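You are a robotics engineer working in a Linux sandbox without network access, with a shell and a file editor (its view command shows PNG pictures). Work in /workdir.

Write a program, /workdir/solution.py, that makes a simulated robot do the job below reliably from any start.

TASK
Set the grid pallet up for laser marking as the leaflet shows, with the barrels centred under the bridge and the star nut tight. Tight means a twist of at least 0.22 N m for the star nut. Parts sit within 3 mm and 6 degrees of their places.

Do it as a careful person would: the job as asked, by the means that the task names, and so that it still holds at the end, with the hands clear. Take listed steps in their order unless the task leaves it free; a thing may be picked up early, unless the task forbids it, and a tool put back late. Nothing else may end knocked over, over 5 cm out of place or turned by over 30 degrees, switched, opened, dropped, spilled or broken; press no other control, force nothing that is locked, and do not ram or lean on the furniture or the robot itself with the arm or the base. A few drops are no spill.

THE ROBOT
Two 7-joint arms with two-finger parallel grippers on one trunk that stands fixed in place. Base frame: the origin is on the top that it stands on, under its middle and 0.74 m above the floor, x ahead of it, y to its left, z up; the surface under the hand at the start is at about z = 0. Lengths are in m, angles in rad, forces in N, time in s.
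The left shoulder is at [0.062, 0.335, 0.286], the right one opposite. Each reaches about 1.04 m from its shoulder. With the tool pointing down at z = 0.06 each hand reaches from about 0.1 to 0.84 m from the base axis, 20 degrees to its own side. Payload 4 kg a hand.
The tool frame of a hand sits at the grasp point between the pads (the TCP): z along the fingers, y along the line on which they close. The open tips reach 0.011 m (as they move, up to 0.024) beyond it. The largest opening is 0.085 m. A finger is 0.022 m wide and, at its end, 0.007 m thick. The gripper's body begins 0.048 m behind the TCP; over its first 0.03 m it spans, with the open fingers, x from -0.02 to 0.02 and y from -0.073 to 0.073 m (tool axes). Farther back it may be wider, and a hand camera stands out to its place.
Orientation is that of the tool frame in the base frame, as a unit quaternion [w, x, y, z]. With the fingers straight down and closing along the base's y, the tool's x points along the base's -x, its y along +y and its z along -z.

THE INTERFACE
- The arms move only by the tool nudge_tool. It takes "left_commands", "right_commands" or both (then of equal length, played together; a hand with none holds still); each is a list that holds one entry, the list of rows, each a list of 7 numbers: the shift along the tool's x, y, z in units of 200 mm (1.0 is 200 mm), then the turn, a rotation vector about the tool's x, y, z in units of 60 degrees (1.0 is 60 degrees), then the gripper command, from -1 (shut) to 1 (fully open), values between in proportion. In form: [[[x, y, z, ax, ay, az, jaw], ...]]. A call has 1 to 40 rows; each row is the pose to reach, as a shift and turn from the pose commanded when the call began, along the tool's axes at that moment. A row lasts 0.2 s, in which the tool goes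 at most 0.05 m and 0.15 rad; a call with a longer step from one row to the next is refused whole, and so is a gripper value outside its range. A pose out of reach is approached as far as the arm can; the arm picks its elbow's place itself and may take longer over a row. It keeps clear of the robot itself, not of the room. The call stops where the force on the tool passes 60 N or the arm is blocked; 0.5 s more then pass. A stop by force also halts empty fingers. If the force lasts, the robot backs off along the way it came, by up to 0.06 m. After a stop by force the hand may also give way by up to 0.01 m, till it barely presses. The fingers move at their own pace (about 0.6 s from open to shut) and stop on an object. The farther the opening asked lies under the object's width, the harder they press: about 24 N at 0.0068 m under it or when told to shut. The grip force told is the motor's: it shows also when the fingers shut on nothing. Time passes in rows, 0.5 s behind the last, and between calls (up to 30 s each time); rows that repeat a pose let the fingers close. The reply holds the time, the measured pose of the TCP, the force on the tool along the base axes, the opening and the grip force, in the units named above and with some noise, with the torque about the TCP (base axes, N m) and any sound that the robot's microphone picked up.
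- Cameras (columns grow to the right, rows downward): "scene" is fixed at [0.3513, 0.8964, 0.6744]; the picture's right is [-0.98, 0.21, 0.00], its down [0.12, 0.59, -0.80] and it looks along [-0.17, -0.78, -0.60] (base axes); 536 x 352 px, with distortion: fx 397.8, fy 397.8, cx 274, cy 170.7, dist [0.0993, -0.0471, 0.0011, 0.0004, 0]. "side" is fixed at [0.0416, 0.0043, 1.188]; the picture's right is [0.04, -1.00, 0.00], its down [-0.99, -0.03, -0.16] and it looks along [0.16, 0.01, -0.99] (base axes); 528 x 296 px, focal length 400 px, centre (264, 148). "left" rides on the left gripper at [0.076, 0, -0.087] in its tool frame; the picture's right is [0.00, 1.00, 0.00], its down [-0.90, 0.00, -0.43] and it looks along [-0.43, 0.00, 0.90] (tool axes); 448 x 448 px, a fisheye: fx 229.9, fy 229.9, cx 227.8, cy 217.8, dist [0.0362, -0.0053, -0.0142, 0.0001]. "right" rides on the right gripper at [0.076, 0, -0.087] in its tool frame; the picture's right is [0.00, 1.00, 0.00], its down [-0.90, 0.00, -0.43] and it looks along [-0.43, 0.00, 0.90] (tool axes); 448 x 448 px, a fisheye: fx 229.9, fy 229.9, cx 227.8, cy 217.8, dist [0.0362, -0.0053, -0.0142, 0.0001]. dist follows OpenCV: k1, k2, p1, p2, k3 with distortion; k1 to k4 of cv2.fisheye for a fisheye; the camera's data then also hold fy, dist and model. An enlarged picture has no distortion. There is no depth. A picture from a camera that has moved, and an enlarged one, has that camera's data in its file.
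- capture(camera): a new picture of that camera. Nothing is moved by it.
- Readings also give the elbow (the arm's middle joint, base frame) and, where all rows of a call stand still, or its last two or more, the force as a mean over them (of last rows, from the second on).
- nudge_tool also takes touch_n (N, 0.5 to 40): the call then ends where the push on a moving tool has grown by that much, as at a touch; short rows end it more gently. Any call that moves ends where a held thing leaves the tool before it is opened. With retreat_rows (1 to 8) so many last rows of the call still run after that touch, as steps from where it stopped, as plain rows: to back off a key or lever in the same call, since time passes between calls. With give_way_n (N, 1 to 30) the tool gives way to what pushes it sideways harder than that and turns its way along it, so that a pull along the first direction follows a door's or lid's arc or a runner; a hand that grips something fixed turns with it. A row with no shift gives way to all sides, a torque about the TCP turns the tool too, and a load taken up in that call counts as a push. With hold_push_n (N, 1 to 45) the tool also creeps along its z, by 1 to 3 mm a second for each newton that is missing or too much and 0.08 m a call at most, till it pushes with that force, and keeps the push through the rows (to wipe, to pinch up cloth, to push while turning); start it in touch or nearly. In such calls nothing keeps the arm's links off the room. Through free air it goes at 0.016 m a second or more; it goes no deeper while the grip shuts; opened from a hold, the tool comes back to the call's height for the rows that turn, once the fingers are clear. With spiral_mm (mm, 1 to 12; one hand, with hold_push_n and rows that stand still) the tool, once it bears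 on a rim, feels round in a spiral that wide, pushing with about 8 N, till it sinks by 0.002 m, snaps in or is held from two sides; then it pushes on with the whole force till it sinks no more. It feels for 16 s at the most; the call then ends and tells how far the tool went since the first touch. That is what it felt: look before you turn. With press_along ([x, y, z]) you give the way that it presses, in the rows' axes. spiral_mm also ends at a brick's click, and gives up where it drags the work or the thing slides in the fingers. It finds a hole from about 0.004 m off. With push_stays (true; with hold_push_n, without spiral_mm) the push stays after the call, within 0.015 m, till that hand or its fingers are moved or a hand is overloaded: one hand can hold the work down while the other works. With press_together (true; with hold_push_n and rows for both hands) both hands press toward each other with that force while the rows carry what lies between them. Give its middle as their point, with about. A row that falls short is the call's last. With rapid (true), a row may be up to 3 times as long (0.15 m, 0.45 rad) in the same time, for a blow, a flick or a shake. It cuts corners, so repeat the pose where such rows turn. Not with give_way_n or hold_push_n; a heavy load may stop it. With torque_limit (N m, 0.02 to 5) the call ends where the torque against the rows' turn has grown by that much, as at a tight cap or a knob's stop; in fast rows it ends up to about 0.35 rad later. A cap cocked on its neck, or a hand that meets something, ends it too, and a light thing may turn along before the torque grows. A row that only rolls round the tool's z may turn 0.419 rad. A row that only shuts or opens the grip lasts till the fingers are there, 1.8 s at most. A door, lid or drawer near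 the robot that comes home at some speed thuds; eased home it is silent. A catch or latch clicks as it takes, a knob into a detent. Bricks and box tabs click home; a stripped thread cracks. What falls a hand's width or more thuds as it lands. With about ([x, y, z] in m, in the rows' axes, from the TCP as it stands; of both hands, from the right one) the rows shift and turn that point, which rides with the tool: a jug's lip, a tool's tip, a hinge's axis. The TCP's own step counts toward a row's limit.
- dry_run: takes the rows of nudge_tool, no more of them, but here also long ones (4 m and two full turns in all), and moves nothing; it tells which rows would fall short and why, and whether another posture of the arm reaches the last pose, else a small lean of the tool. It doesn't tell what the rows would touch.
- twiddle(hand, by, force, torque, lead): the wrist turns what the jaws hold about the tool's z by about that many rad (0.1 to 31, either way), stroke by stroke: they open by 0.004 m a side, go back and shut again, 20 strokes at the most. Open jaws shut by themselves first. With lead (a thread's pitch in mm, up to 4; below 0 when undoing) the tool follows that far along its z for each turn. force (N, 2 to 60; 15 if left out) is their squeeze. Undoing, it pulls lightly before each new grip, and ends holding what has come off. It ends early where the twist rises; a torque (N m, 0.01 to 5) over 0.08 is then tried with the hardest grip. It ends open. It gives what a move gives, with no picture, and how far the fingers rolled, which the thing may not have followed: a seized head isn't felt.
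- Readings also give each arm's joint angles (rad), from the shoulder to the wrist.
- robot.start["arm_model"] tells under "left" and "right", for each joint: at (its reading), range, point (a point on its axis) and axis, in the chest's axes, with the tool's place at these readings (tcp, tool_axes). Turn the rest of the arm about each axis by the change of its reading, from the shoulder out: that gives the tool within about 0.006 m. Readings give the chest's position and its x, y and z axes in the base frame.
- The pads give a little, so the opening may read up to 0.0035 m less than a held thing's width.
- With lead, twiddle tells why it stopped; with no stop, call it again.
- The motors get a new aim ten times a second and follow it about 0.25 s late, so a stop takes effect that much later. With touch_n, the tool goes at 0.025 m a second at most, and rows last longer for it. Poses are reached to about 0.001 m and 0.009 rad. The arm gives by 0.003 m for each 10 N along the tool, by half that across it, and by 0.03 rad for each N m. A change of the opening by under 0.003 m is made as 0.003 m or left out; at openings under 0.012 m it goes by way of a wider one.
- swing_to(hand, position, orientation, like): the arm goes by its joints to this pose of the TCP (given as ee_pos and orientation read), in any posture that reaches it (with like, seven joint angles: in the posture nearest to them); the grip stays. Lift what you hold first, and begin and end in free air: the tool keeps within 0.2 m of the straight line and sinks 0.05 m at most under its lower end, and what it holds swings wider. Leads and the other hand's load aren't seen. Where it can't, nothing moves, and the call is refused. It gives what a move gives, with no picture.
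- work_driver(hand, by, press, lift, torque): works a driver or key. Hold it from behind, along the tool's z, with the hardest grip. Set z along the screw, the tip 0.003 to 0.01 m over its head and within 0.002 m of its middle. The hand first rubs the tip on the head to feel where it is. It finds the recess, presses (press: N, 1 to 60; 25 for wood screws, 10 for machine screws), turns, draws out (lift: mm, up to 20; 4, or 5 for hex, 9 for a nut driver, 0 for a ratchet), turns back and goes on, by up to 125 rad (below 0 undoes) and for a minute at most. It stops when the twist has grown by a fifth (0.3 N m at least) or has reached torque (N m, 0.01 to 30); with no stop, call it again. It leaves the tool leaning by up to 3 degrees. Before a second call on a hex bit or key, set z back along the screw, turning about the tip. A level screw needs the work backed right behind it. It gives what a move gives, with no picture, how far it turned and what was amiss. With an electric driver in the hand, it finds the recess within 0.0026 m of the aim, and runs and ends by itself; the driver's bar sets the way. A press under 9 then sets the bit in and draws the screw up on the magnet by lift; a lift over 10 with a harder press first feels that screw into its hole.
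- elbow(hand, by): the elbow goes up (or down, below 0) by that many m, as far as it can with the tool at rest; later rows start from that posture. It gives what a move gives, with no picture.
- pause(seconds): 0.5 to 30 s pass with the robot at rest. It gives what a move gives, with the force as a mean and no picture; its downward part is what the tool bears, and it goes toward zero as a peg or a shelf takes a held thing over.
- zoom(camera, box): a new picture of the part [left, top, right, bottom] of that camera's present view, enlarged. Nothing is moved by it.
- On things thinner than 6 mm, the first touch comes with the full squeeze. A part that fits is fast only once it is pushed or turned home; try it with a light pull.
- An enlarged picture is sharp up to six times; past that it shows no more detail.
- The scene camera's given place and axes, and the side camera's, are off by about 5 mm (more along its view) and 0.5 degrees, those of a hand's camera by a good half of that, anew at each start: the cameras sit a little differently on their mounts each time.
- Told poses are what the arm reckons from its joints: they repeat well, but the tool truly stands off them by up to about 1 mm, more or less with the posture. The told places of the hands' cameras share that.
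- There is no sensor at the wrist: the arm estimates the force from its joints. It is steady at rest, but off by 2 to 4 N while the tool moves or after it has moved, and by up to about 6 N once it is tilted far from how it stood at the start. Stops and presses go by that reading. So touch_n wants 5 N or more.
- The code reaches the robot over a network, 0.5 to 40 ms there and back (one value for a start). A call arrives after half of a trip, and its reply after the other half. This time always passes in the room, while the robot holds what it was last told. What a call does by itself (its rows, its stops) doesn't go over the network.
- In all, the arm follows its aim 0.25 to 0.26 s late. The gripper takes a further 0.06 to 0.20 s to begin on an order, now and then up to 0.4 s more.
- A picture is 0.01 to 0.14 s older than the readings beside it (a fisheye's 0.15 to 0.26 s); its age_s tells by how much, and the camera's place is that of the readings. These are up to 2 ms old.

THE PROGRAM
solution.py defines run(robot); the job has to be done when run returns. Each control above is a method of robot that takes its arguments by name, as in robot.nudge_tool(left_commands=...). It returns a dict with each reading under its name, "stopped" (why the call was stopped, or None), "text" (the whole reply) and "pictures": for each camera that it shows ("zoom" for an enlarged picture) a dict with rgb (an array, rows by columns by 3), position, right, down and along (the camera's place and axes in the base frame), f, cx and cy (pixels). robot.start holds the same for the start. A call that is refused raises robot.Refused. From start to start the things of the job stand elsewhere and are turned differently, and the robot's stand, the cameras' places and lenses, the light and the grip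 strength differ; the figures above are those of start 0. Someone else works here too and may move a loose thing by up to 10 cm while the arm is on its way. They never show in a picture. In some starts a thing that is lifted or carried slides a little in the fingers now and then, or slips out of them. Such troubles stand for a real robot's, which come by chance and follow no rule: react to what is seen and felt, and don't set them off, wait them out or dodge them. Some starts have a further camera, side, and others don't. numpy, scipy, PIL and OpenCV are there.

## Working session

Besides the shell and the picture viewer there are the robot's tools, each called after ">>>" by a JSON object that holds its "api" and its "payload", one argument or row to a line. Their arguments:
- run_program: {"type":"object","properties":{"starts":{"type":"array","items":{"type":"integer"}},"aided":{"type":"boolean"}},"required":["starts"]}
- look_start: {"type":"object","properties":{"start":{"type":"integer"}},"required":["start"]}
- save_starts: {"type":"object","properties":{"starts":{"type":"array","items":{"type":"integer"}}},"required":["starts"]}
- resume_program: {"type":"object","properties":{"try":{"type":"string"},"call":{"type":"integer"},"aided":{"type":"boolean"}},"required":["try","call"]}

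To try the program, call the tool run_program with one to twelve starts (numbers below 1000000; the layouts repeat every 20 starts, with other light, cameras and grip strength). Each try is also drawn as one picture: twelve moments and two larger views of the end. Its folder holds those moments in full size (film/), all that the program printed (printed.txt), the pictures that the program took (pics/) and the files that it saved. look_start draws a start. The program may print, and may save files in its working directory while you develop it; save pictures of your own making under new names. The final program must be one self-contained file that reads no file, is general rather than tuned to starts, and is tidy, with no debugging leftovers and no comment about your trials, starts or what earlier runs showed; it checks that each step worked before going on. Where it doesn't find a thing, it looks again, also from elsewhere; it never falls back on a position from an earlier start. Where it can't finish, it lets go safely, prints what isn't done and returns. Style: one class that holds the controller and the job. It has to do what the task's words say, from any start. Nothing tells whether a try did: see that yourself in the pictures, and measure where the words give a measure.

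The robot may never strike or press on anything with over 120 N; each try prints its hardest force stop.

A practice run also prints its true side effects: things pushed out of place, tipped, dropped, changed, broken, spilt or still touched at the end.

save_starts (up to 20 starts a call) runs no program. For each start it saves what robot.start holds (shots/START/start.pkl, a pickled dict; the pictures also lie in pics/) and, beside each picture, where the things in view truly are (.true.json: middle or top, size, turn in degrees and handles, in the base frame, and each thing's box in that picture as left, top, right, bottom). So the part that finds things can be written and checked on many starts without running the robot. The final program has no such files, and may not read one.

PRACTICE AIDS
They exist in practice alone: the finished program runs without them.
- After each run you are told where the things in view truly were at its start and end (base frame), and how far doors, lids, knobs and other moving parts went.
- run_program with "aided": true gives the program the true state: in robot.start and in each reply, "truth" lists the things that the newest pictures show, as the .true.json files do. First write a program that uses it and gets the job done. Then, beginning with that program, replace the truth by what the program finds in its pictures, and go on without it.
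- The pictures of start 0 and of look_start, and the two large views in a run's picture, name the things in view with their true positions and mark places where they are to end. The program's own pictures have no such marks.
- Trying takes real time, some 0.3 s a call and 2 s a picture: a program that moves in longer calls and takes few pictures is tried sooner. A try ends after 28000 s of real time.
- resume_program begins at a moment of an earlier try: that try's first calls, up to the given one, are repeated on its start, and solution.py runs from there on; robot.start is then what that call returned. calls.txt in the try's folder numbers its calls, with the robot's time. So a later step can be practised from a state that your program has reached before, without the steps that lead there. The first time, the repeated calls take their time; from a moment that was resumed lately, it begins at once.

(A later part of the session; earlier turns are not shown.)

```bash
cd /workdir && cat src/c_vision.py
```

```text
# -------------------------------------------------------------------------------------- vision

def project(picture, points):
    """Pixels of points of the base frame."""
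    x, y, z = np.moveaxis((points - picture.pose[:3, 3]) @ picture.pose[:3, :3], -1, 0)
    if picture.fisheye is None:
        scale = picture.f / np.maximum(z, 1e-3)
    else:
        aside = np.hypot(x, y) + 1e-9
        angle = np.minimum(np.arctan2(aside, z), 1.2)
        scale = picture.f * angle * np.polyval([*picture.fisheye[::-1], 1], angle ** 2) / aside
    return np.stack([picture.cx + scale * x, picture.cy + scale * y], axis=-1)


def in_view(picture, points, margin=0.0):
    """Which points lie in the picture and not behind one of the boxes that block its view."""
    pixels = project(picture, points)
    size = np.array(picture.rgb.shape[1::-1])
    seen = ((pixels > 3) & (pixels < size - 4)).all(axis=-1)
    if picture.fisheye is not None:
        seen &= np.linalg.norm(pixels - (picture.cx, picture.cy), axis=-1) < 0.52 * size[0]
    for pose, half, rounding in picture.blinds:
        eye = (picture.pose[:3, 3] - pose[:3, 3]) @ pose[:3, :3]
        rays = (points - picture.pose[:3, 3]) @ pose[:3, :3] + 1e-9
        half = np.add(half, rounding + margin)
        a, b = (-half - eye) / rays, (half - eye) / rays
        enter, leave = np.minimum(a, b).max(axis=-1), np.maximum(a, b).min(axis=-1)
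        seen &= (enter > leave) | (enter > 1) | (leave < 0)
    return seen


def colour_at(picture, points, image=None):
    """What the picture, or an image of its size, shows at points of the base frame."""
    pixels = np.atleast_2d(project(picture, points)).astype(np.float32)
    maps = pixels if pixels.ndim == 3 else pixels[None]
    values = cv2.remap(picture.rgb if image is None else image, maps[..., 0], maps[..., 1],
                       cv2.INTER_LINEAR, borderMode=cv2.BORDER_REPLICATE)
    return values if pixels.ndim == 3 else values[0]


def colour_maps(rgb, pixel):
    """How much each pixel, of this size on the bench, looks like the mat or like a kind of thing."""
    def ramp(value, low, high):
        return np.clip((value - low) / (high - low), 0, 1)

    r, g, b = np.moveaxis(cv2.GaussianBlur(rgb, (0, 0), 0.6), -1, 0)
    total = r + g + b + 20
    maps = {"red": ramp((r - 2 * g + b) / total, 0.1, 0.4) * ramp((r - b) / total, 0.0, 0.15),
            "blue": ramp((b - np.maximum(r, g)) / total, 0.05, 0.22),
            "yellow": ramp((np.minimum(r, 1.3 * g) - b) / total, 0.08, 0.22)}
    maps["yellow"] *= 1 - ramp((r - 2 * g + b) / total, 0.15, 0.3)
    maps["mat"] = ramp((g - r) / (g + r + 12), 0.07, 0.2) * (1 - maps["blue"])
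    maps["grey"] = np.clip(1 - sum(maps.values()), 0, 1)
    on_mat = np.float32(maps["mat"] > 0.9)
    usual = np.median(g[on_mat > 0]) if on_mat.sum() > 500 else 110
    nearby = ((cv2.GaussianBlur(g * on_mat, (0, 0), 7) + 0.05 * usual)
              / (cv2.GaussianBlur(on_mat, (0, 0), 7) + 0.05))
    light = ramp(total / 3 / nearby, 0.7, 0.95)
    maps["metal"], maps["dark"] = maps["grey"] * light, maps["grey"] * (1 - light)
    scale = max(0.0011 / pixel, 1.0)
    calm = scale * ndimage.gaussian_gradient_magnitude(np.log(total), 0.9 * scale) < 0.022
    for name, colour, size in (("steel", "metal", 0.018), ("knob", "yellow", 0.04)):
        # a small part stands out from a wide face of its own colour by its gleams and shades
        inner = ndimage.distance_transform_edt(calm & (maps[colour] > 0.5)) > 1.5 * scale
        faces = ndimage.label(inner)[0]
        wide = inner & (np.bincount(faces.ravel())[faces] > (size / pixel) ** 2)
        maps[name] = maps[colour] * (1 - cv2.dilate(np.uint8(wide), cv2.getStructuringElement(
            cv2.MORPH_ELLIPSE, (2 * int(3.5 * scale) + 1,) * 2)))
    maps["sheet"] = 1 - maps["mat"]
    return maps


def stencils(kind, pose, cell):
    """Weights over a thing's footprint and over a band around it, for cv2.filter2D."""
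    size = int((np.linalg.norm(apply(pose, kind.corners)[:, :2], axis=1).max() + 0.016) / cell)
    body = np.zeros((2 * size + 1,) * 2, np.uint8)
    for solid in kind.solids:
        hull = cv2.convexHull(np.float32(apply(pose, solid)[:, :2] / cell + size))
        cv2.fillConvexPoly(body, np.int32(hull * 16), 1, shift=4)
    inside = ndimage.distance_transform_edt(body) * cell > 0.002
    outside = ndimage.distance_transform_edt(1 - body) * cell
    band = np.float32((outside > 0.003) & (outside < 0.012))
    if kind is PALLET:          # its holes count as much as its outline
        holes = np.int32(np.round(apply(pose, HOLES)[:, :2] / cell + size))
        band[holes[:, 1], holes[:, 0]] = band.sum() / len(holes)
    if kind is LEAFLET:         # only its front edge and its two corners stand on the mat
        y, x = (np.indices(body.shape) - size) * cell
        depth = x * pose[0, 0] + y * pose[1, 0]
        band *= np.where(depth > 0, 8.0, 1.0) * (depth < 0.02)
    return np.float32(inside / inside.sum()), np.float32(band / band.sum())


def search(pictures, kind, rests, centre, reach, cell=0.002):
    """Likely places of a kind within `reach` (x, y) of a centre, as (score, pose), the best first.

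    The pictures are merged into views from straight above, at the height of its top in each rest.
    """
    x, y = (middle + np.arange(-half, half, cell) for middle, half in zip(centre, reach))
    points = np.stack(np.broadcast_arrays(x, y[:, None], TOP), axis=-1)
    weights = []
    for picture in pictures:
        coarse = points[1::3, 1::3]
        distance = np.linalg.norm(coarse - picture.pose[:3, 3], axis=-1)
        weight = in_view(picture, coarse, 0.004) * (picture.pose[2, 3] / distance) ** 3 / distance
        weights.append(cv2.resize(np.float32(weight), (len(x), len(y))) ** 2)

    def from_above(colour, height, unseen):
        level = np.dstack([points[..., :2], np.full(points.shape[:2], height)])
        return (sum(weight * colour_at(picture, level, picture.maps[colour])
                    for picture, weight in zip(pictures, weights) if weight.any())
                + 0.01 * unseen) / (sum(weights) + 0.01)

    found = []
    for rest in rests:
        corners = apply(rest, kind.corners)
        on_end = kind.axle is not None and abs(rest[2, :3] @ kind.axle) > 0.9
        alike = from_above(kind.colour, max(corners[:, 2].max() - (0.001 if on_end else 0.004), 0), 0.3)
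        period = kind.period if rest[2, 2] > 0.9 else np.pi
        count = 1 if on_end else max(int(period * np.abs(corners[:, :2]).max() / 0.008), 6)
        yaws = (np.arange(count) / count - 0.5) * period
        best, best_yaw = np.full(alike.shape, -1.0), np.zeros(alike.shape)
        for yaw in np.arange(-0.4, 0.41, 0.02) if kind is LEAFLET else yaws:
            inside, band = stencils(kind, turn("z", yaw) @ rest, cell)
            score = cv2.filter2D(alike, -1, inside - band, borderType=cv2.BORDER_CONSTANT)
            best_yaw[score > best] = yaw
            best = np.maximum(best, score)
        best = cv2.GaussianBlur(best, (0, 0), 0.7)
        peaks = (best == ndimage.maximum_filter(best, int(0.02 / cell))) & (best > 0.2)
        found += [(best[row, column], shift(x[column], y[row]) @ turn("z", best_yaw[row, column]) @ rest)
                  for row, column in np.argwhere(peaks)]
    return sorted(found, key=lambda place: -place[0])


def skin(kind, count):
    """Points spread over a kind's surface, about its middle, and their normals."""
    hulls = [ConvexHull(solid) for solid in kind.solids]
    faces = np.vstack([hull.points[hull.simplices] for hull in hulls])
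    areas = np.linalg.norm(np.cross(faces[:, 1] - faces[:, 0], faces[:, 2] - faces[:, 0]), axis=1)
    chosen = np.searchsorted(np.cumsum(areas), (np.arange(count) + 0.5) / count * areas.sum())
    points = np.einsum("pc,pci->pi", np.random.default_rng(0).dirichlet(np.ones(3), count), faces[chosen])
    normals = np.vstack([hull.equations for hull in hulls])[chosen, :3]
    beside = np.c_[points + 0.0005 * normals, np.ones(count)]
    bare = np.all([(beside @ hull.equations.T).max(axis=1) > 0 for hull in hulls], axis=0)
    return points[bare] - kind.middle, normals[bare]


def locate(pictures, kind, centre, solid):
    """The pose of a part that has fallen near a point, and the share of its edges that was found.

    For each way that it can lie, a swarm of poses seeks the one that best fills its silhouettes
    while it rests on the bench or on the solid boxes.
    """
    size = np.linalg.norm(kind.half) + 0.02
    cell, corner = size / 30, np.array([centre[0] - size, centre[1] - size, -0.01])
    counts = 61, 61, int((0.08 + size) / cell)
    points = (corner + cell * np.moveaxis(np.indices(counts), 0, -1)).reshape(61, -1, 3)
    votes = [(in_view(picture, points) * (2 * colour_at(picture, points, picture.maps[kind.colour]) - 1))
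             .reshape(counts) for picture in pictures]
    room = np.array([np.minimum(box_distance(part, solid).min(axis=1), part[:, 2])
                     for part in points]).reshape(counts)
    z = points[..., 2].reshape(counts)
    fall = z - cell - np.maximum.accumulate(np.where(room < 0.001, z, -1), axis=2)
    room = np.where(room > 0, np.maximum(room, fall), room)      # only what is under it bears it
    rays = np.array([picture.pose[:3, 3] - centre for picture in pictures])
    rays /= np.linalg.norm(rays, axis=1, keepdims=True)
    body, normals = skin(kind, 400)

    def merit(middles, turns):
        cells = ((body @ np.swapaxes(turns, 1, 2) + middles[:, None] - corner) / cell).T
        facing = np.abs(normals @ (rays @ turns).transpose(1, 2, 0))
        filled = np.mean([share * ndimage.map_coordinates(vote, cells, order=1)
                          for share, vote in zip(facing, votes)], axis=(0, 1))
        return 2 * filled - 20 * np.abs(ndimage.map_coordinates(room, cells, order=1).min(axis=0))

    random, found = np.random.default_rng(0), []
    for rest in kind.rests:
        lever = np.abs(body @ rest[:3, :3].T).mean(axis=0)
        lever = np.r_[1, 1, 1, 2 * np.hypot(lever[[1, 0, 0]], lever[[2, 2, 1]])]
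        states = random.uniform((-0.012, -0.012, 0, -0.3, -0.3, 0), (0.012, 0.012, 0.05, 0.3, 0.3, 6.3),
                                (1500, 6)) + (*centre[:2], apply(rest, kind.middle)[2], 0, 0, 0)
        for spread in 0.006 * 0.82 ** np.arange(14):
            turns = Rotation.from_euler("xyz", states[:, 3:]).as_matrix() @ rest[:3, :3]
            order = np.argsort(0.05 * np.hypot(*states[:, 3:5].T) - merit(states[:, :3], turns))[:40]
            states = np.repeat(states[order], 10, axis=0)
            states[1:] += random.normal(0, spread, (399, 6)) * random.random((399, 1)) / lever
        middle, guess, tilt = shift(*states[0, :3]), np.eye(4), min(0.003 / max(kind.half), 0.15)
        guess[:3, :3] = turns[order[0]]
        pose, share = fit(pictures, kind, middle @ guess @ shift(*-kind.middle), middle,
                          (0.002, 0.002, 0.002, tilt, tilt, tilt), (0.004, 0.004, 0.004, 0.1, 0.1, 0.1))
        found.append((merit(apply(pose, [kind.middle]), pose[None, :3, :3])[0] + 0.7 * share
                      + 0.02 * (pose[2, 2] > 0.7), share, pose))
    _, share, pose = max(found, key=lambda place: place[0])
    return pose, share


def outline(picture, kind, pose):
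    """Points on the edges of a thing that the picture shows, and their outward pixel normals."""
    def normals_of(pixels):
        along = np.roll(pixels, -1, axis=0) - pixels
        length = np.linalg.norm(along, axis=1) + 1e-9
        return np.c_[along[:, 1], -along[:, 0]] / length[:, None], length

    hulls = []
    for solid in [] if kind is PALLET else kind.solids:
        pixels = project(picture, apply(pose, solid))
        hulls.append(solid[cv2.convexHull(np.float32(pixels), returnPoints=False).ravel()])
    points, normals = [np.zeros((0, 3))], [np.zeros((0, 2))]
    for index, loop in enumerate(hulls + kind.rims):
        pixels = project(picture, apply(pose, loop))
        if index >= len(hulls) and cv2.contourArea(np.float32(pixels), oriented=True) > 0:
            continue
        normal, length = normals_of(pixels)
        ends = np.r_[0, np.cumsum(length)]
        count = int(np.clip(ends[-1] / 5, 12, 200))
        place = np.interp((np.arange(count) + 0.5) / count * ends[-1], ends, np.arange(len(ends)))
        edge = place.astype(int)
        point = loop[edge] + (np.roll(loop, -1, axis=0) - loop)[edge] * (place - edge)[:, None]
        beside = project(picture, apply(pose, point)) + 1.5 * normal[edge]
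        keep = in_view(picture, apply(pose, point))
        for other in hulls if index < len(hulls) else []:
            if other is not loop:
                corners = project(picture, apply(pose, other))
                keep &= np.einsum("pci,ci->pc", beside[:, None] - corners,
                                  normals_of(corners)[0]).max(axis=1) > 0
        points.append(point[keep])
        normals.append(normal[edge][keep])
    return np.vstack(points), np.vstack(normals)


def edge_finder(picture, kind, blur):
    """A function that tells how strong the kind's edge is at pixels, across given normals."""
    if kind.coloured:
        image = 2.5 * picture.maps[kind.colour][..., None]
    elif kind is PALLET:
        image = 2 * picture.rgb / (cv2.GaussianBlur(picture.rgb, (0, 0), 25) + 15)
    else:
        image = np.log(picture.rgb + 15)
        image = image + 1.5 * (image - image.mean(axis=2, keepdims=True))
    slopes = [blur / 1.2 * ndimage.gaussian_filter(image, (blur, blur, 0), order=order)
              for order in ((0, 1, 0), (1, 0, 0))]

    def strength(pixels, normals):
        maps = np.float32(pixels)
        across = sum(cv2.remap(slope, maps[..., 0], maps[..., 1], cv2.INTER_LINEAR)
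                     .reshape(*pixels.shape[:2], -1) * normals[..., axis, None]
                     for axis, slope in enumerate(slopes))
        return np.maximum(-across[..., 0], 0) if kind.coloured else np.linalg.norm(across, axis=-1)

    return strength


def fit(pictures, kind, guess, frame, span, trust):
    """Pose of a thing from its edges, and the share of them that was found.

    The search covers `span` around the guess and `trust` is how far the thing may be expected to
    stand off it, both as shifts and turns in the axes of `frame`.
    """
    to_frame, trust = np.linalg.inv(frame) @ guess, np.array(trust, float)
    finders = [edge_finder(picture, kind, 1.2) for picture in pictures]

    def edges(step):
        """For each picture that shows enough of the outline: its index, the points and their normals."""
        pose = frame @ twist(step) @ to_frame
        seen = [(index, *outline(picture, kind, pose)) for index, picture in enumerate(pictures)]
        return [edge for edge in seen if len(edge[1]) >= 12]

    def pixels_at(steps, index, points):
        poses = frame @ twist(steps) @ to_frame
        return project(pictures[index],
                       points @ np.swapaxes(poses[:, :3, :3], 1, 2) + poses[:, None, :3, 3])

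    def pull(step, index, points, normals):
        """How many pixels each point moves across its edge for a change of the step."""
        pixels = pixels_at(step + np.vstack([np.zeros(6), 1e-4 * np.eye(6)]), index, points)
        return pixels[0], np.einsum("kpi,pi->pk", pixels[1:] - pixels[0], normals) / 1e-4

    def settle(step):
        for window in (max(stride, 6), max(0.6 * stride, 5), 4, 3, 2.5, 2.5):
            offsets, profiles, slopes = np.arange(-window, window + 0.01, 0.25), [], []
            for index, points, normals in edges(step):
                pixels, slope = pull(step, index, points, normals)
                profiles.append(finders[index](pixels[:, None] + offsets[:, None] * normals[:, None],
                                               normals[:, None]))
                slopes.append(slope)
            if not profiles:
                return 0.0, step
            profile, slope = np.vstack(profiles), np.vstack(slopes)
            peak = (profile * np.exp(-0.5 * (offsets / (1.5 * window)) ** 2)).argmax(axis=1)
            height, miss = profile[np.arange(len(peak)), peak], offsets[peak]
            weight = height ** 2 / (height ** 2 + 0.1 ** 2) * (np.abs(miss) < window)
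            change = np.zeros(6)
            for _ in range(4):
                heed = weight / (1 + ((miss - slope @ change) / (0.35 * window)) ** 2) / 4
                change = np.linalg.solve(slope.T * heed @ slope + np.diag(1 / trust ** 2),
                                         slope.T * heed @ miss - step / trust ** 2)
            step = step + change
        return np.mean(weight * np.exp(-0.5 * ((miss - slope @ change) / 1.5) ** 2)), step

    few = [(index, points[::thin], normals[::thin]) for index, points, normals in edges(np.zeros(6))
           for thin in [len(points) * len(pictures) // 120 + 1]]
    if not few:
        return guess, 0.0
    pace = np.percentile(np.abs(np.vstack([pull(np.zeros(6), *edge)[1] for edge in few])), 85, axis=0)
    for stride in np.arange(3.5, 20):       # pixels from one tried pose to the next
        counts = np.round(np.array(span) * pace / stride).astype(int)
        if np.prod(2 * counts + 1) < 12000:
            break
    steps = np.array(list(itertools.product(
        *[np.linspace(-s, s, 2 * n + 1) if n else [0.0] for s, n in zip(span, counts)])))
    seen = np.hstack([edge_finder(pictures[index], kind, stride / 2.5)(
        pixels_at(steps, index, points), normals[None]) for index, points, normals in few])
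    scores = (seen / (seen + 0.1)).mean(axis=1)
    results = []
    while len(results) < 4 and scores.max() > 0:
        step = steps[scores.argmax()]
        results.append(settle(step))
        scores[(np.abs(steps - step) * pace).max(axis=1) < 2.5 * stride] = 0
    share, step = max(results, key=lambda result: result[0], default=(0.0, np.zeros(6)))
    return frame @ twist(step) @ to_frame, share
```

```bash
cd /workdir && sed -n 1,420p src/d_job.py
```

```text
# ----------------------------------------------------------------------------------------- job

CRUISE = 0.16                   # height of the TCP on its way over the bench
OPEN = 0.085
LEANS = [0.0] + [sign * lean for lean in (0.12, 0.25, 0.4, 0.6, 0.7, 0.79, 0.87, 0.97) for sign in (1, -1)]
LOOKOUTS = [(0.0, 0.36), (-0.6, 0.42), (-1.15, 0.3), (1.1, 0.3)]    # outward bearing and radius
SHIFTS = [(0, 0), (0, 0.003), (0, 0.006), (0.007, 0.001), (-0.007, 0.001)]     # of a grip: aside and up
HOPELESS = 30.0                 # the cost of a move that is not worth trying
BENCH = (0.33, 0.58)            # how far from its middle things may lie


def hover(pose):
    """Where the hand stands to look at what it takes or has left at this pose."""
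    return shift(z=0.035) @ pose @ shift(z=-0.04)


def lifted(pose, height):
    return shift(z=max(height - pose[2, 3], 0.0)) @ pose


def lean_of(pose):
    return np.arctan2(-pose[2, 0], -pose[2, 2])


def upright_for(grip, goals):
    """The goals, without repeats, at which a hand that holds a part so has its fingers down."""
    poses = goals @ grip
    usable = np.flatnonzero((poses[:, 2, 2] < -0.55) & (np.abs(poses[:, 2, 1]) < 0.05))
    return goals[usable[np.unique(poses[usable, :3, :3].round(2).reshape(-1, 9), True, axis=0)[1]]]


def middle_of(thing):
    return apply(thing.pose, thing.kind.middle)


def around(kind, pose):
    """Points that frame a part at this pose."""
    return apply(pose, (kind.corners - kind.middle) * 1.2 + kind.middle)


class PalletJob:
    """Drives the two arms and sets the pallet up."""

    def __init__(self, robot):
        self.robot = robot
        self.readings = dict(robot.start)
        model = robot.start["arm_model"]
        axes = [*model["left"]["point"][1::2], model["left"]["tcp"]]
        self.links = np.linalg.norm(np.diff(axes, axis=0), axis=1)
        self.shoulder = {hand: np.add([*model[hand]["point"][0][:2], 0],
                                      robot.start["chest position"]) for hand in HANDS}
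        self.opening = {hand: OPEN for hand in HANDS}
        self.correction = {hand: np.eye(4) for hand in HANDS}     # of the told camera pose
        self.gain = {hand: np.ones(3) for hand in HANDS}          # white balance
        self.pallet = {}            # its pose, as each hand finds it
        self.tall = [rod((0, 0, 0), (0, 0, 0.05), 0.05), rod((0, 0, 0.09), (-0.16, 0, 0.73), 0.025),
                     (shift(-0.012, 0, 0.085), (0.088, 0.03, 0.01), 0.0)]
        self.tall += [rod(point * (1, 1, 0), point, 0.052) for point in self.shoulder.values()]
        self.low = []               # boxes of the pallet, its stud, the rack and the tray
        self.keep_out = [rod(point * (1, 1, 0), point, 0.064)      # where no loose part can lie
                         for point in self.shoulder.values()]
        self.things = []
        self.held = None
        self.doubts = []            # places that were searched closely, with the kind sought
        self.shaken = False         # whether what lies on the pallet needs another look

    # ------------------------------------------------------------------------------------ arms

    def call(self, control, **arguments):
        reply = getattr(self.robot, control)(**arguments)
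        self.readings.update(reply)
        return reply

    def tool(self, hand):
        pose = shift(*self.readings[hand + "_ee_pos"])
        pose[:3, :3] = Rotation.from_quat(np.roll(self.readings[hand + "_orientation"], -1)).as_matrix()
        return pose

    def wrist(self, pose):
        return pose[:3, 3] - self.links[2] * pose[:3, 2]

    def posture(self, hand, pose):
        """Bearing, lift, bend and the three wrist angles that give this pose with the elbow up."""
        upper, fore, _ = self.links
        reach = self.wrist(pose) - self.shoulder[hand]
        bend = np.arccos(np.clip((reach @ reach - upper ** 2 - fore ** 2) / (2 * upper * fore), -1, 1))
        bearing = np.arctan2(reach[1], reach[0])
        lift = (np.arctan2(np.hypot(*reach[:2]), reach[2])
                - np.arctan2(fore * np.sin(bend), upper + fore * np.cos(bend)))
        rest = turn("y", -lift - bend) @ turn("z", -bearing) @ pose @ turn("z", np.pi)
        return np.array([bearing, lift, bend, np.arctan2(rest[1, 2], rest[0, 2]),
                         np.arccos(rest[2, 2]), np.arctan2(rest[2, 1], -rest[2, 0])])

    def joint_room(self, hand, pose):
        """How far the joint nearest to the end of its range is from it."""
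        _, _, bend, roll, pitch, spin = self.posture(hand, pose)
        return min(2.5 - bend, bend - 0.3, 2.0 - pitch, pitch - 0.15, 2.9 - abs(roll), 2.9 - abs(spin))

    def elbow(self, hand, pose):
        bearing, lift = self.posture(hand, pose)[:2]
        return self.shoulder[hand] + apply(turn("z", bearing) @ turn("y", lift), (0, 0, self.links[0]))

    def arm_rods(self, hand, pose):
        elbow, wrist = self.elbow(hand, pose), self.wrist(pose)
        return [rod(self.shoulder[hand], elbow, 0.055), rod(elbow, wrist, 0.055),
                rod(wrist, pose[:3, 3], 0.1)]

    def on_bench(self, but=None):
        """Boxes of all that lies on the bench."""
        return self.low + [box for thing in self.things if thing is not but and thing is not self.held
                           for box in boxes_of(thing.kind, thing.pose)]

    def obstacles(self, hand, but=None):
        """What this hand must keep clear of while the other one is parked."""
        parked = self.arm_rods(OTHER[hand], self.lookout(OTHER[hand], -1))
        return packed(self.tall + parked + self.on_bench(but))

    def balls(self, hand):
        """Balls in the tool frame that fill the hand and the part in it."""
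        if not self.held:
            return hand_balls(self.opening[hand])
        kind = self.held.kind
        grid = itertools.product(*[np.linspace(-half, half, int(half / 0.008) + 2) for half in kind.half])
        load = apply(np.linalg.inv(self.held.grip), kind.middle + np.array(list(grid)))
        return np.vstack([hand_balls(self.held.width), np.c_[load, np.zeros(len(load))]])

    def gaps(self, hand, poses, balls, obstacles):
        """Room left between each obstacle, the bench last, and the hand and forearm at these poses."""
        centres = []
        for pose in poses:
            centres += [apply(pose, balls[:, :3]),
                        np.linspace(self.wrist(pose), self.elbow(hand, pose), 4)]
        centres = np.vstack(centres)
        radii = np.tile(np.r_[balls[:, 3], np.full(4, 0.05)], len(poses))
        room = box_distance(centres, obstacles) - 1.3 * radii[:, None]
        return np.r_[room.min(axis=0), (centres[:, 2] - 1.5 * radii)[radii > 0.01].min()]

    def lookout(self, hand, index):
        """A pose high over the bench; the last of them is the hand's parking place."""
        bearing, radius = LOOKOUTS[index]
        bearing *= SIDE[hand]
        x, y = self.shoulder[hand][:2] + radius * np.array([np.cos(bearing), np.sin(bearing)])
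        return hand_pose((x, y, 0.3), bearing)

    def swing(self, hand, pose):
        """Goes to a pose by the joints, which brings the elbow up."""
        bearing, lift, bend, roll, pitch, spin = self.posture(hand, pose)
        side = SIDE[hand]
        self.call("swing_to", hand=hand, position=pose[:3, 3].tolist(),
                  orientation=np.roll(Rotation.from_matrix(pose[:3, :3]).as_quat(), 1).tolist(),
                  like=[-side * bearing, lift, 0.0, bend, side * roll, pitch, side * spin])

    def follow(self, hand, poses, **options):
        """Plays poses as rows; tells whether they ran to their end."""
        for first in range(0, len(poses), 40):
            tool = self.tool(hand)
            rows = [[*(step_between(tool, pose) / np.repeat([0.2, np.pi / 3], 3)).tolist(),
                     2 * self.opening[hand] / OPEN - 1] for pose in poses[first:first + 40]]
            if self.call("nudge_tool", **{hand + "_commands": [rows]}, **options)["stopped"]:
                return False
        return True

    def slide(self, hand, goal, pace=0.02, **options):
        """Goes straight to a pose, by `pace` a row."""
        start = self.tool(hand)
        step = step_between(start, goal)
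        count = int(max(np.linalg.norm(step[:3]) / pace, np.linalg.norm(step[3:]) / 0.1)) + 1
        return self.follow(hand, start @ twist(np.linspace(0, step, count + 1)[1:]), **options)

    def settle(self, hand, goal, within=0.0003):
        """Goes to a pose nearby and works off what the sticking joints miss it by."""
        self.slide(hand, goal, 0.01)
        for tries in range(12):
            tool = self.tool(hand)
            miss = step_between(tool, goal)
            if max(apart(tool, goal), 0.06 * np.linalg.norm(miss[3:])) < within * (1 + tries / 12):
                break
            self.follow(hand, [tool @ twist(0.6 * miss)])

    def lower(self, hand, height, pace, force):
        """Goes straight down to a height, or until it meets this force; gives the way left."""
        tool = self.tool(hand)
        self.slide(hand, shift(z=height - tool[2, 3]) @ tool, pace, touch_n=force)
        return self.tool(hand)[2, 3] - height

    def set_jaws(self, hand, width):
        self.opening[hand] = min(width, OPEN)
        self.follow(hand, [self.tool(hand)] * 2)

    def arc(self, hand, start, goal, inward):
        """Poses round the shoulder from one pose to another, bowed inward."""
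        def polar(pose):
            x, y, _ = self.wrist(pose) - self.shoulder[hand]
            bearing = np.arctan2(y, x)
            return bearing, np.hypot(x, y), heading(turn("z", -bearing) @ pose), lean_of(pose)

        ends, poses = np.array([polar(start), polar(goal)]), []
        for share in np.linspace(0, 1, 25)[1:-1]:
            bearing, radius, yaw, lean = ends[0] + share * (ends[1] - ends[0])
            radius = max(radius - min(2 * np.sin(np.pi * share), 1.0) * inward, min(radius, 0.27))
            wrist = self.shoulder[hand] + (radius * np.cos(bearing), radius * np.sin(bearing), 0)
            pose = hand_pose(wrist, bearing + yaw, lean) @ shift(z=self.links[2])
            poses.append(shift(z=-pose[2, 3]) @ pose)
        return [start, *poses, goal]

    def raised(self, hand, way, least):
        """The way at such heights that the hand and its load pass over all that lies on the bench."""
        balls, heights = self.balls(hand), []
        bench = packed(self.on_bench() + [(shift(z=-1), (2, 2, 1.02), 0.0)])
        for pose in way:
            pose = lifted(pose, least)
            while (box_distance(apply(pose, balls[:, :3]), bench).min(axis=1) - balls[:, 3]).min() < 0.018:
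                pose = shift(z=0.005) @ pose
            heights.append(pose[2, 3])
        along = np.r_[0, np.cumsum([apart(a, b) for a, b in zip(way, way[1:])])]
        slopes = np.array(heights) - 0.6 * np.maximum(np.abs(along - along[:, None]) - 0.03, 0)
        return [lifted(pose, height) for pose, height in zip(way, slopes.max(axis=1))]

    def travel(self, hand, goal):
        """Rises, goes round what is in the way and comes down to a pose; tells whether it got there."""
        other = OTHER[hand]
        if apart(self.tool(other), self.lookout(other, -1)) > 0.02 and self.pallet:
            self.park(other)
        start, obstacles = self.tool(hand), self.obstacles(hand)
        near = apart(start, goal) < 0.015 and np.linalg.norm(step_between(start, goal)[3:]) < 0.2
        best = -np.inf, []
        for least, inward in itertools.product([0.04] * bool(self.held) + [CRUISE, 0.24, 0.32],
                                               (0, 0.06, 0.14, -0.08)):
            if near or best[0] > 0.01:
                break
            way = self.raised(hand, self.arc(hand, start, goal, inward), least)
            room = min(self.gaps(hand, way[1:-1], self.balls(hand), obstacles).min(),
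                       0.02 + min(self.joint_room(hand, pose) for pose in way) / 5)
            best = max(best, (room - 0.01 * least, way), key=lambda option: option[0])
        way = [start] + best[1] + [goal]
        steps = np.array([step_between(a, b) for a, b in zip(way, way[1:])])
        pace = 0.024 if self.held else 0.036
        rows = np.r_[0, np.cumsum(np.maximum(np.linalg.norm(steps[:, :3], axis=1) / pace,
                                             np.linalg.norm(steps[:, 3:], axis=1) / 0.125) + 1e-6)]
        count = int(rows[-1]) + 3
        speed = np.minimum(np.minimum(np.arange(count), np.arange(count)[::-1]) + 1, 3)
        places = np.interp(np.cumsum(speed) / speed.sum() * rows[-1], rows, np.arange(len(way)))
        legs = np.minimum(places.astype(int), len(steps) - 1)
        done = self.follow(hand, [way[leg] @ twist(steps[leg] * (place - leg))
                                  for leg, place in zip(legs, places)])
        return done and np.linalg.norm(step_between(self.tool(hand), goal)[:3]) < 0.006

    def park(self, hand):
        self.travel(hand, self.lookout(hand, -1))

    # --------------------------------------------------------------------------------- looking

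    def picture(self, hand, data, aim=None):
        """A picture with its camera's true pose and colours, and with what blocks its view."""
        pose = np.eye(4)
        pose[:3] = np.c_[data["right"], data["down"], data["along"], data["position"]]
        if "tool" not in data:
            data["tool"], data["width"] = self.tool(hand), self.readings[hand + "_width"]
        rgb = np.float32(data["rgb"] * self.gain[hand])
        distance = pose[2, 3] if aim is None else np.linalg.norm(aim - pose[:3, 3])
        return SimpleNamespace(
            hand=hand, data=data, rgb=rgb, maps=colour_maps(rgb, distance / data["f"]), f=data["f"],
            cx=data["cx"], cy=data["cy"], fisheye=data["dist"] if data.get("model") == "fisheye" else None,
            pose=pose @ self.correction[hand],
            blinds=finger_boxes(data["tool"], data["width"]) + self.tall)

    def look(self, hand, points=None):
        """A picture of the hand's camera, enlarged round the points if there are any."""
        self.call("pause", seconds=0.5)
        if points is None:
            return self.picture(hand, dict(self.robot.capture(camera=hand)["pictures"][hand]))
        view = self.first_views[hand]
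        pixels = project(view, apply(view.data["tool"] @ np.linalg.inv(self.tool(hand)), points))
        size = np.array(view.rgb.shape[1::-1]) - 1
        low, high = np.clip(pixels.min(axis=0), 0, size), np.clip(pixels.max(axis=0), 0, size)
        half = np.clip(max(high - low) / 2 + 8, 38, 150)
        middle = np.clip((low + high) / 2, half, size - half)
        box = [int(value) for value in (*(middle - half), *(middle + half))]
        data = dict(self.robot.zoom(camera=hand, box=box)["pictures"]["zoom"])
        return self.picture(hand, data, points.mean(axis=0))

    def screened(self, pictures, point, but=None):
        """The pictures, with the known things near a point added to what blocks their view."""
        boxes = self.on_bench(but)
        near = box_distance(np.array([point]), packed(boxes))[0] < 0.12
        boxes = [(shift(z=-0.0015) @ pose, *size) for pose, *size in itertools.compress(boxes, near)]
        return [SimpleNamespace(**{**vars(picture), "blinds": picture.blinds + boxes})
                for picture in pictures]

    def look_round(self):
        """Pictures of the whole bench."""
        pictures = []
        for hand in HANDS:
            self.opening[hand] = OPEN
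            for index in range(len(LOOKOUTS)):
                self.travel(hand, self.lookout(hand, index))
                pictures.append(self.look(hand))
        return pictures

    def look_about(self, point, height, points=None):
        """Pictures of one place from three sides, taken from as near to it as a hand gets."""
        options = []
        for hand in HANDS:
            x, y = point[:2] - self.shoulder[hand][:2]
            bearing, obstacles = np.arctan2(y, x), self.obstacles(hand)
            for radius in np.arange(0.3, 0.75, 0.02):
                above = apply(turn("z", bearing), (radius, 0, height)) + self.shoulder[hand] * (1, 1, 0)
                poses = [hand_pose(above, bearing + yaw) @ shift(0.03) for yaw in (-1.9, 0.0, 1.9)]
                room = min(self.gaps(hand, poses, hand_balls(OPEN), obstacles).min() - 0.005,
                           min(self.joint_room(hand, pose) for pose in poses))
                options.append((abs(radius - np.hypot(x, y)) + 0.05 * radius + 100 * max(-room, 0),
                                hand, poses))
        _, hand, poses = min(options, key=lambda option: option[0])
        self.opening[hand] = OPEN
        if self.posture(hand, self.tool(hand))[5] * self.posture(hand, poses[0])[5] < 0:
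            poses.reverse()
        pictures = []
        for pose in poses:
            self.travel(hand, pose)
            pictures.append(self.look(hand, points))
        return pictures

    def find_bench(self):
        """Finds the pallet, the leaflet and the parts, and calibrates the cameras."""
        self.first_views = {hand: self.picture(hand, dict(self.robot.start["pictures"][hand]))
                            for hand in HANDS}
        for hand in HANDS:
            self.swing(hand, self.lookout(hand, 0))
        pictures = self.look_round()
        places = search(pictures, PALLET, PALLET.rests, (0.35, 0.0), (0.3, 0.5), 0.003)
        if not places:
            raise RuntimeError("the pallet was not found")
        pallet = places[0][1]
        x, y = pallet[:2, 3]
        self.centre = x - 0.04, y
        for picture in pictures:
            picture.blinds += boxes_of(PALLET, pallet)
        self.tall.append((shift(x + 0.375, y, 0.5), (0.02, 1.0, 0.5), 0.0))      # the wall
        for _, leaflet in search(pictures, LEAFLET, [np.eye(4)], (x + 0.2, y), (0.15, 0.5), 0.003)[:1]:
            self.tall.append((leaflet @ turn("y", 0.5) @ shift(z=0.15), (0, 0.21, 0.15), 0.003))
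            self.keep_out.append((leaflet @ shift(0.1), (0.1, 0.21, 0.05), 0.003))
        self.low += boxes_of(PALLET, pallet)
        for hand in HANDS[::-1]:
            self.calibrate(hand, pallet)
        self.low = boxes_of(PALLET, self.pallet["left"])
        pictures = [self.picture(picture.hand, picture.data) for picture in pictures]
        for kind in (RACK, TRAY):
            for _, pose in search(pictures, kind, kind.rests, self.centre, BENCH, 0.003):
                if self.vacant(kind, pose):
                    self.low += boxes_of(kind, pose)
                    break
        for kind, count in KIT:
            for _, pose in search(pictures, kind, [shift(z=kind.stand) @ kind.rests[0]], self.centre, BENCH):
                if count and self.vacant(kind, pose):
                    self.things.append(loose_part(kind, pose))
                    count -= 1

    def calibrate(self, hand, pallet):
        """Looks at the hole grid from several sides for the camera's true pose and the pallet's."""
        bearing = np.arctan2(*(pallet[:3, 3] - self.shoulder[hand])[1::-1])
        views = []
        for yaw, height in ((-1.9, 0.22), (-1.2, 0.115), (1.9, 0.115), (1.2, 0.22)):
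            self.travel(hand, hand_pose((*pallet[:2, 3], height), bearing + yaw) @ shift(-0.04))
            picture = self.look(hand, apply(pallet, HOLES * (1.1, 1.1, 1)))
            seen, share = fit([picture], PALLET, pallet, pallet, (0.014, 0.014, 0, 0, 0, 0.06),
                              (0.02, 0.02, 0.02, 0.03, 0.03, 0.1))
            if share > 0.35:
                views.append((picture, seen))
        if len(views) < 2:
            raise RuntimeError("the pallet's holes could not be made out")

        def misses(guess):
            grid = apply(shift(*guess[6:8]) @ turn("z", guess[8]), HOLES)
            result = [guess[:3] / 0.004, guess[3:6] / 0.006]
            for picture, seen in views:
                camera = picture.pose @ twist(guess[:6])
                rays = apply(np.linalg.inv(picture.pose) @ seen, HOLES) @ camera[:3, :3].T
                met = camera[:3, 3] + rays * (TOP - camera[2, 3]) / rays[:, 2:]
                result.append((met - grid)[:, :2].ravel() / MM)
            return np.concatenate(result)

        best = least_squares(misses, np.r_[np.zeros(6), pallet[:2, 3], heading(pallet)], x_scale=MM).x
        self.correction[hand] = twist(best[:6])
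        self.pallet[hand] = shift(*best[6:8]) @ turn("z", best[8])
        face = np.median([colour_at(picture, apply(seen, HOLES + (0.015, 0.015, 0)))
                          for picture, seen in views], axis=(0, 1))
        self.gain[hand] = face.mean() / face
        rings = np.stack([circle(9, 20, *at) for at in GRID])
        tints = []
        for picture, seen in views:
            red, _, blue = np.moveaxis(colour_at(picture, apply(seen, rings)).mean(axis=1), -1, 0)
            tints.append(np.log(red / blue))
        self.by_tint = HOLES[np.argsort(np.median(tints, axis=0))]      # from blue to red

    def vacant(self, kind, pose):
        """Whether a thing could rest here, beside or upon all that is known."""
        middle, bottom = apply(pose, kind.middle), bottom_of(kind, pose)
        free, borne = box_distance(np.array([middle, (*middle[:2], bottom)]),
                                   packed(self.keep_out + self.tall + self.on_bench())).min(axis=1)
        return free > min(kind.half) - 0.002 and (borne < 0.012 or bottom < kind.stand + 0.005)

    def identify(self, kind, point):
        """Looks closely at a place; gives the share of a part's edges seen there, and its pose."""
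        size = np.linalg.norm(kind.half) + 0.01
        pictures = self.screened(self.look_about(point, 0.125, point + circle(size / MM, 0)), point)
        solid = packed([(shift(z=-0.001) @ pose, *size) for pose, *size in self.on_bench()])
        options = [locate(pictures, kind, point, solid)]
        for hole in apply(self.pallet[pictures[0].hand], HOLES) if kind is PIN else []:
            if np.hypot(*(hole - point)[:2]) < 0.012:
                options.append(fit(pictures, PIN, shift(*hole) @ shift(z=-SOCKET), shift(*hole),
                                   np.zeros(6), np.repeat([0.0005, 0.01], 3)))
        pose, share = max(options, key=lambda option: option[1])
        return share, pose

    def seek(self, kind, pictures, centre, reach):
        """Goes through the likeliest places of a missing part in these pictures, and lists it."""
        rests = [shift(z=height) @ rest for rest in kind.rests for height in (0, 0.02, 0.04)]
        places = []
        for score, pose in search(pictures, kind, rests, centre, reach):
```

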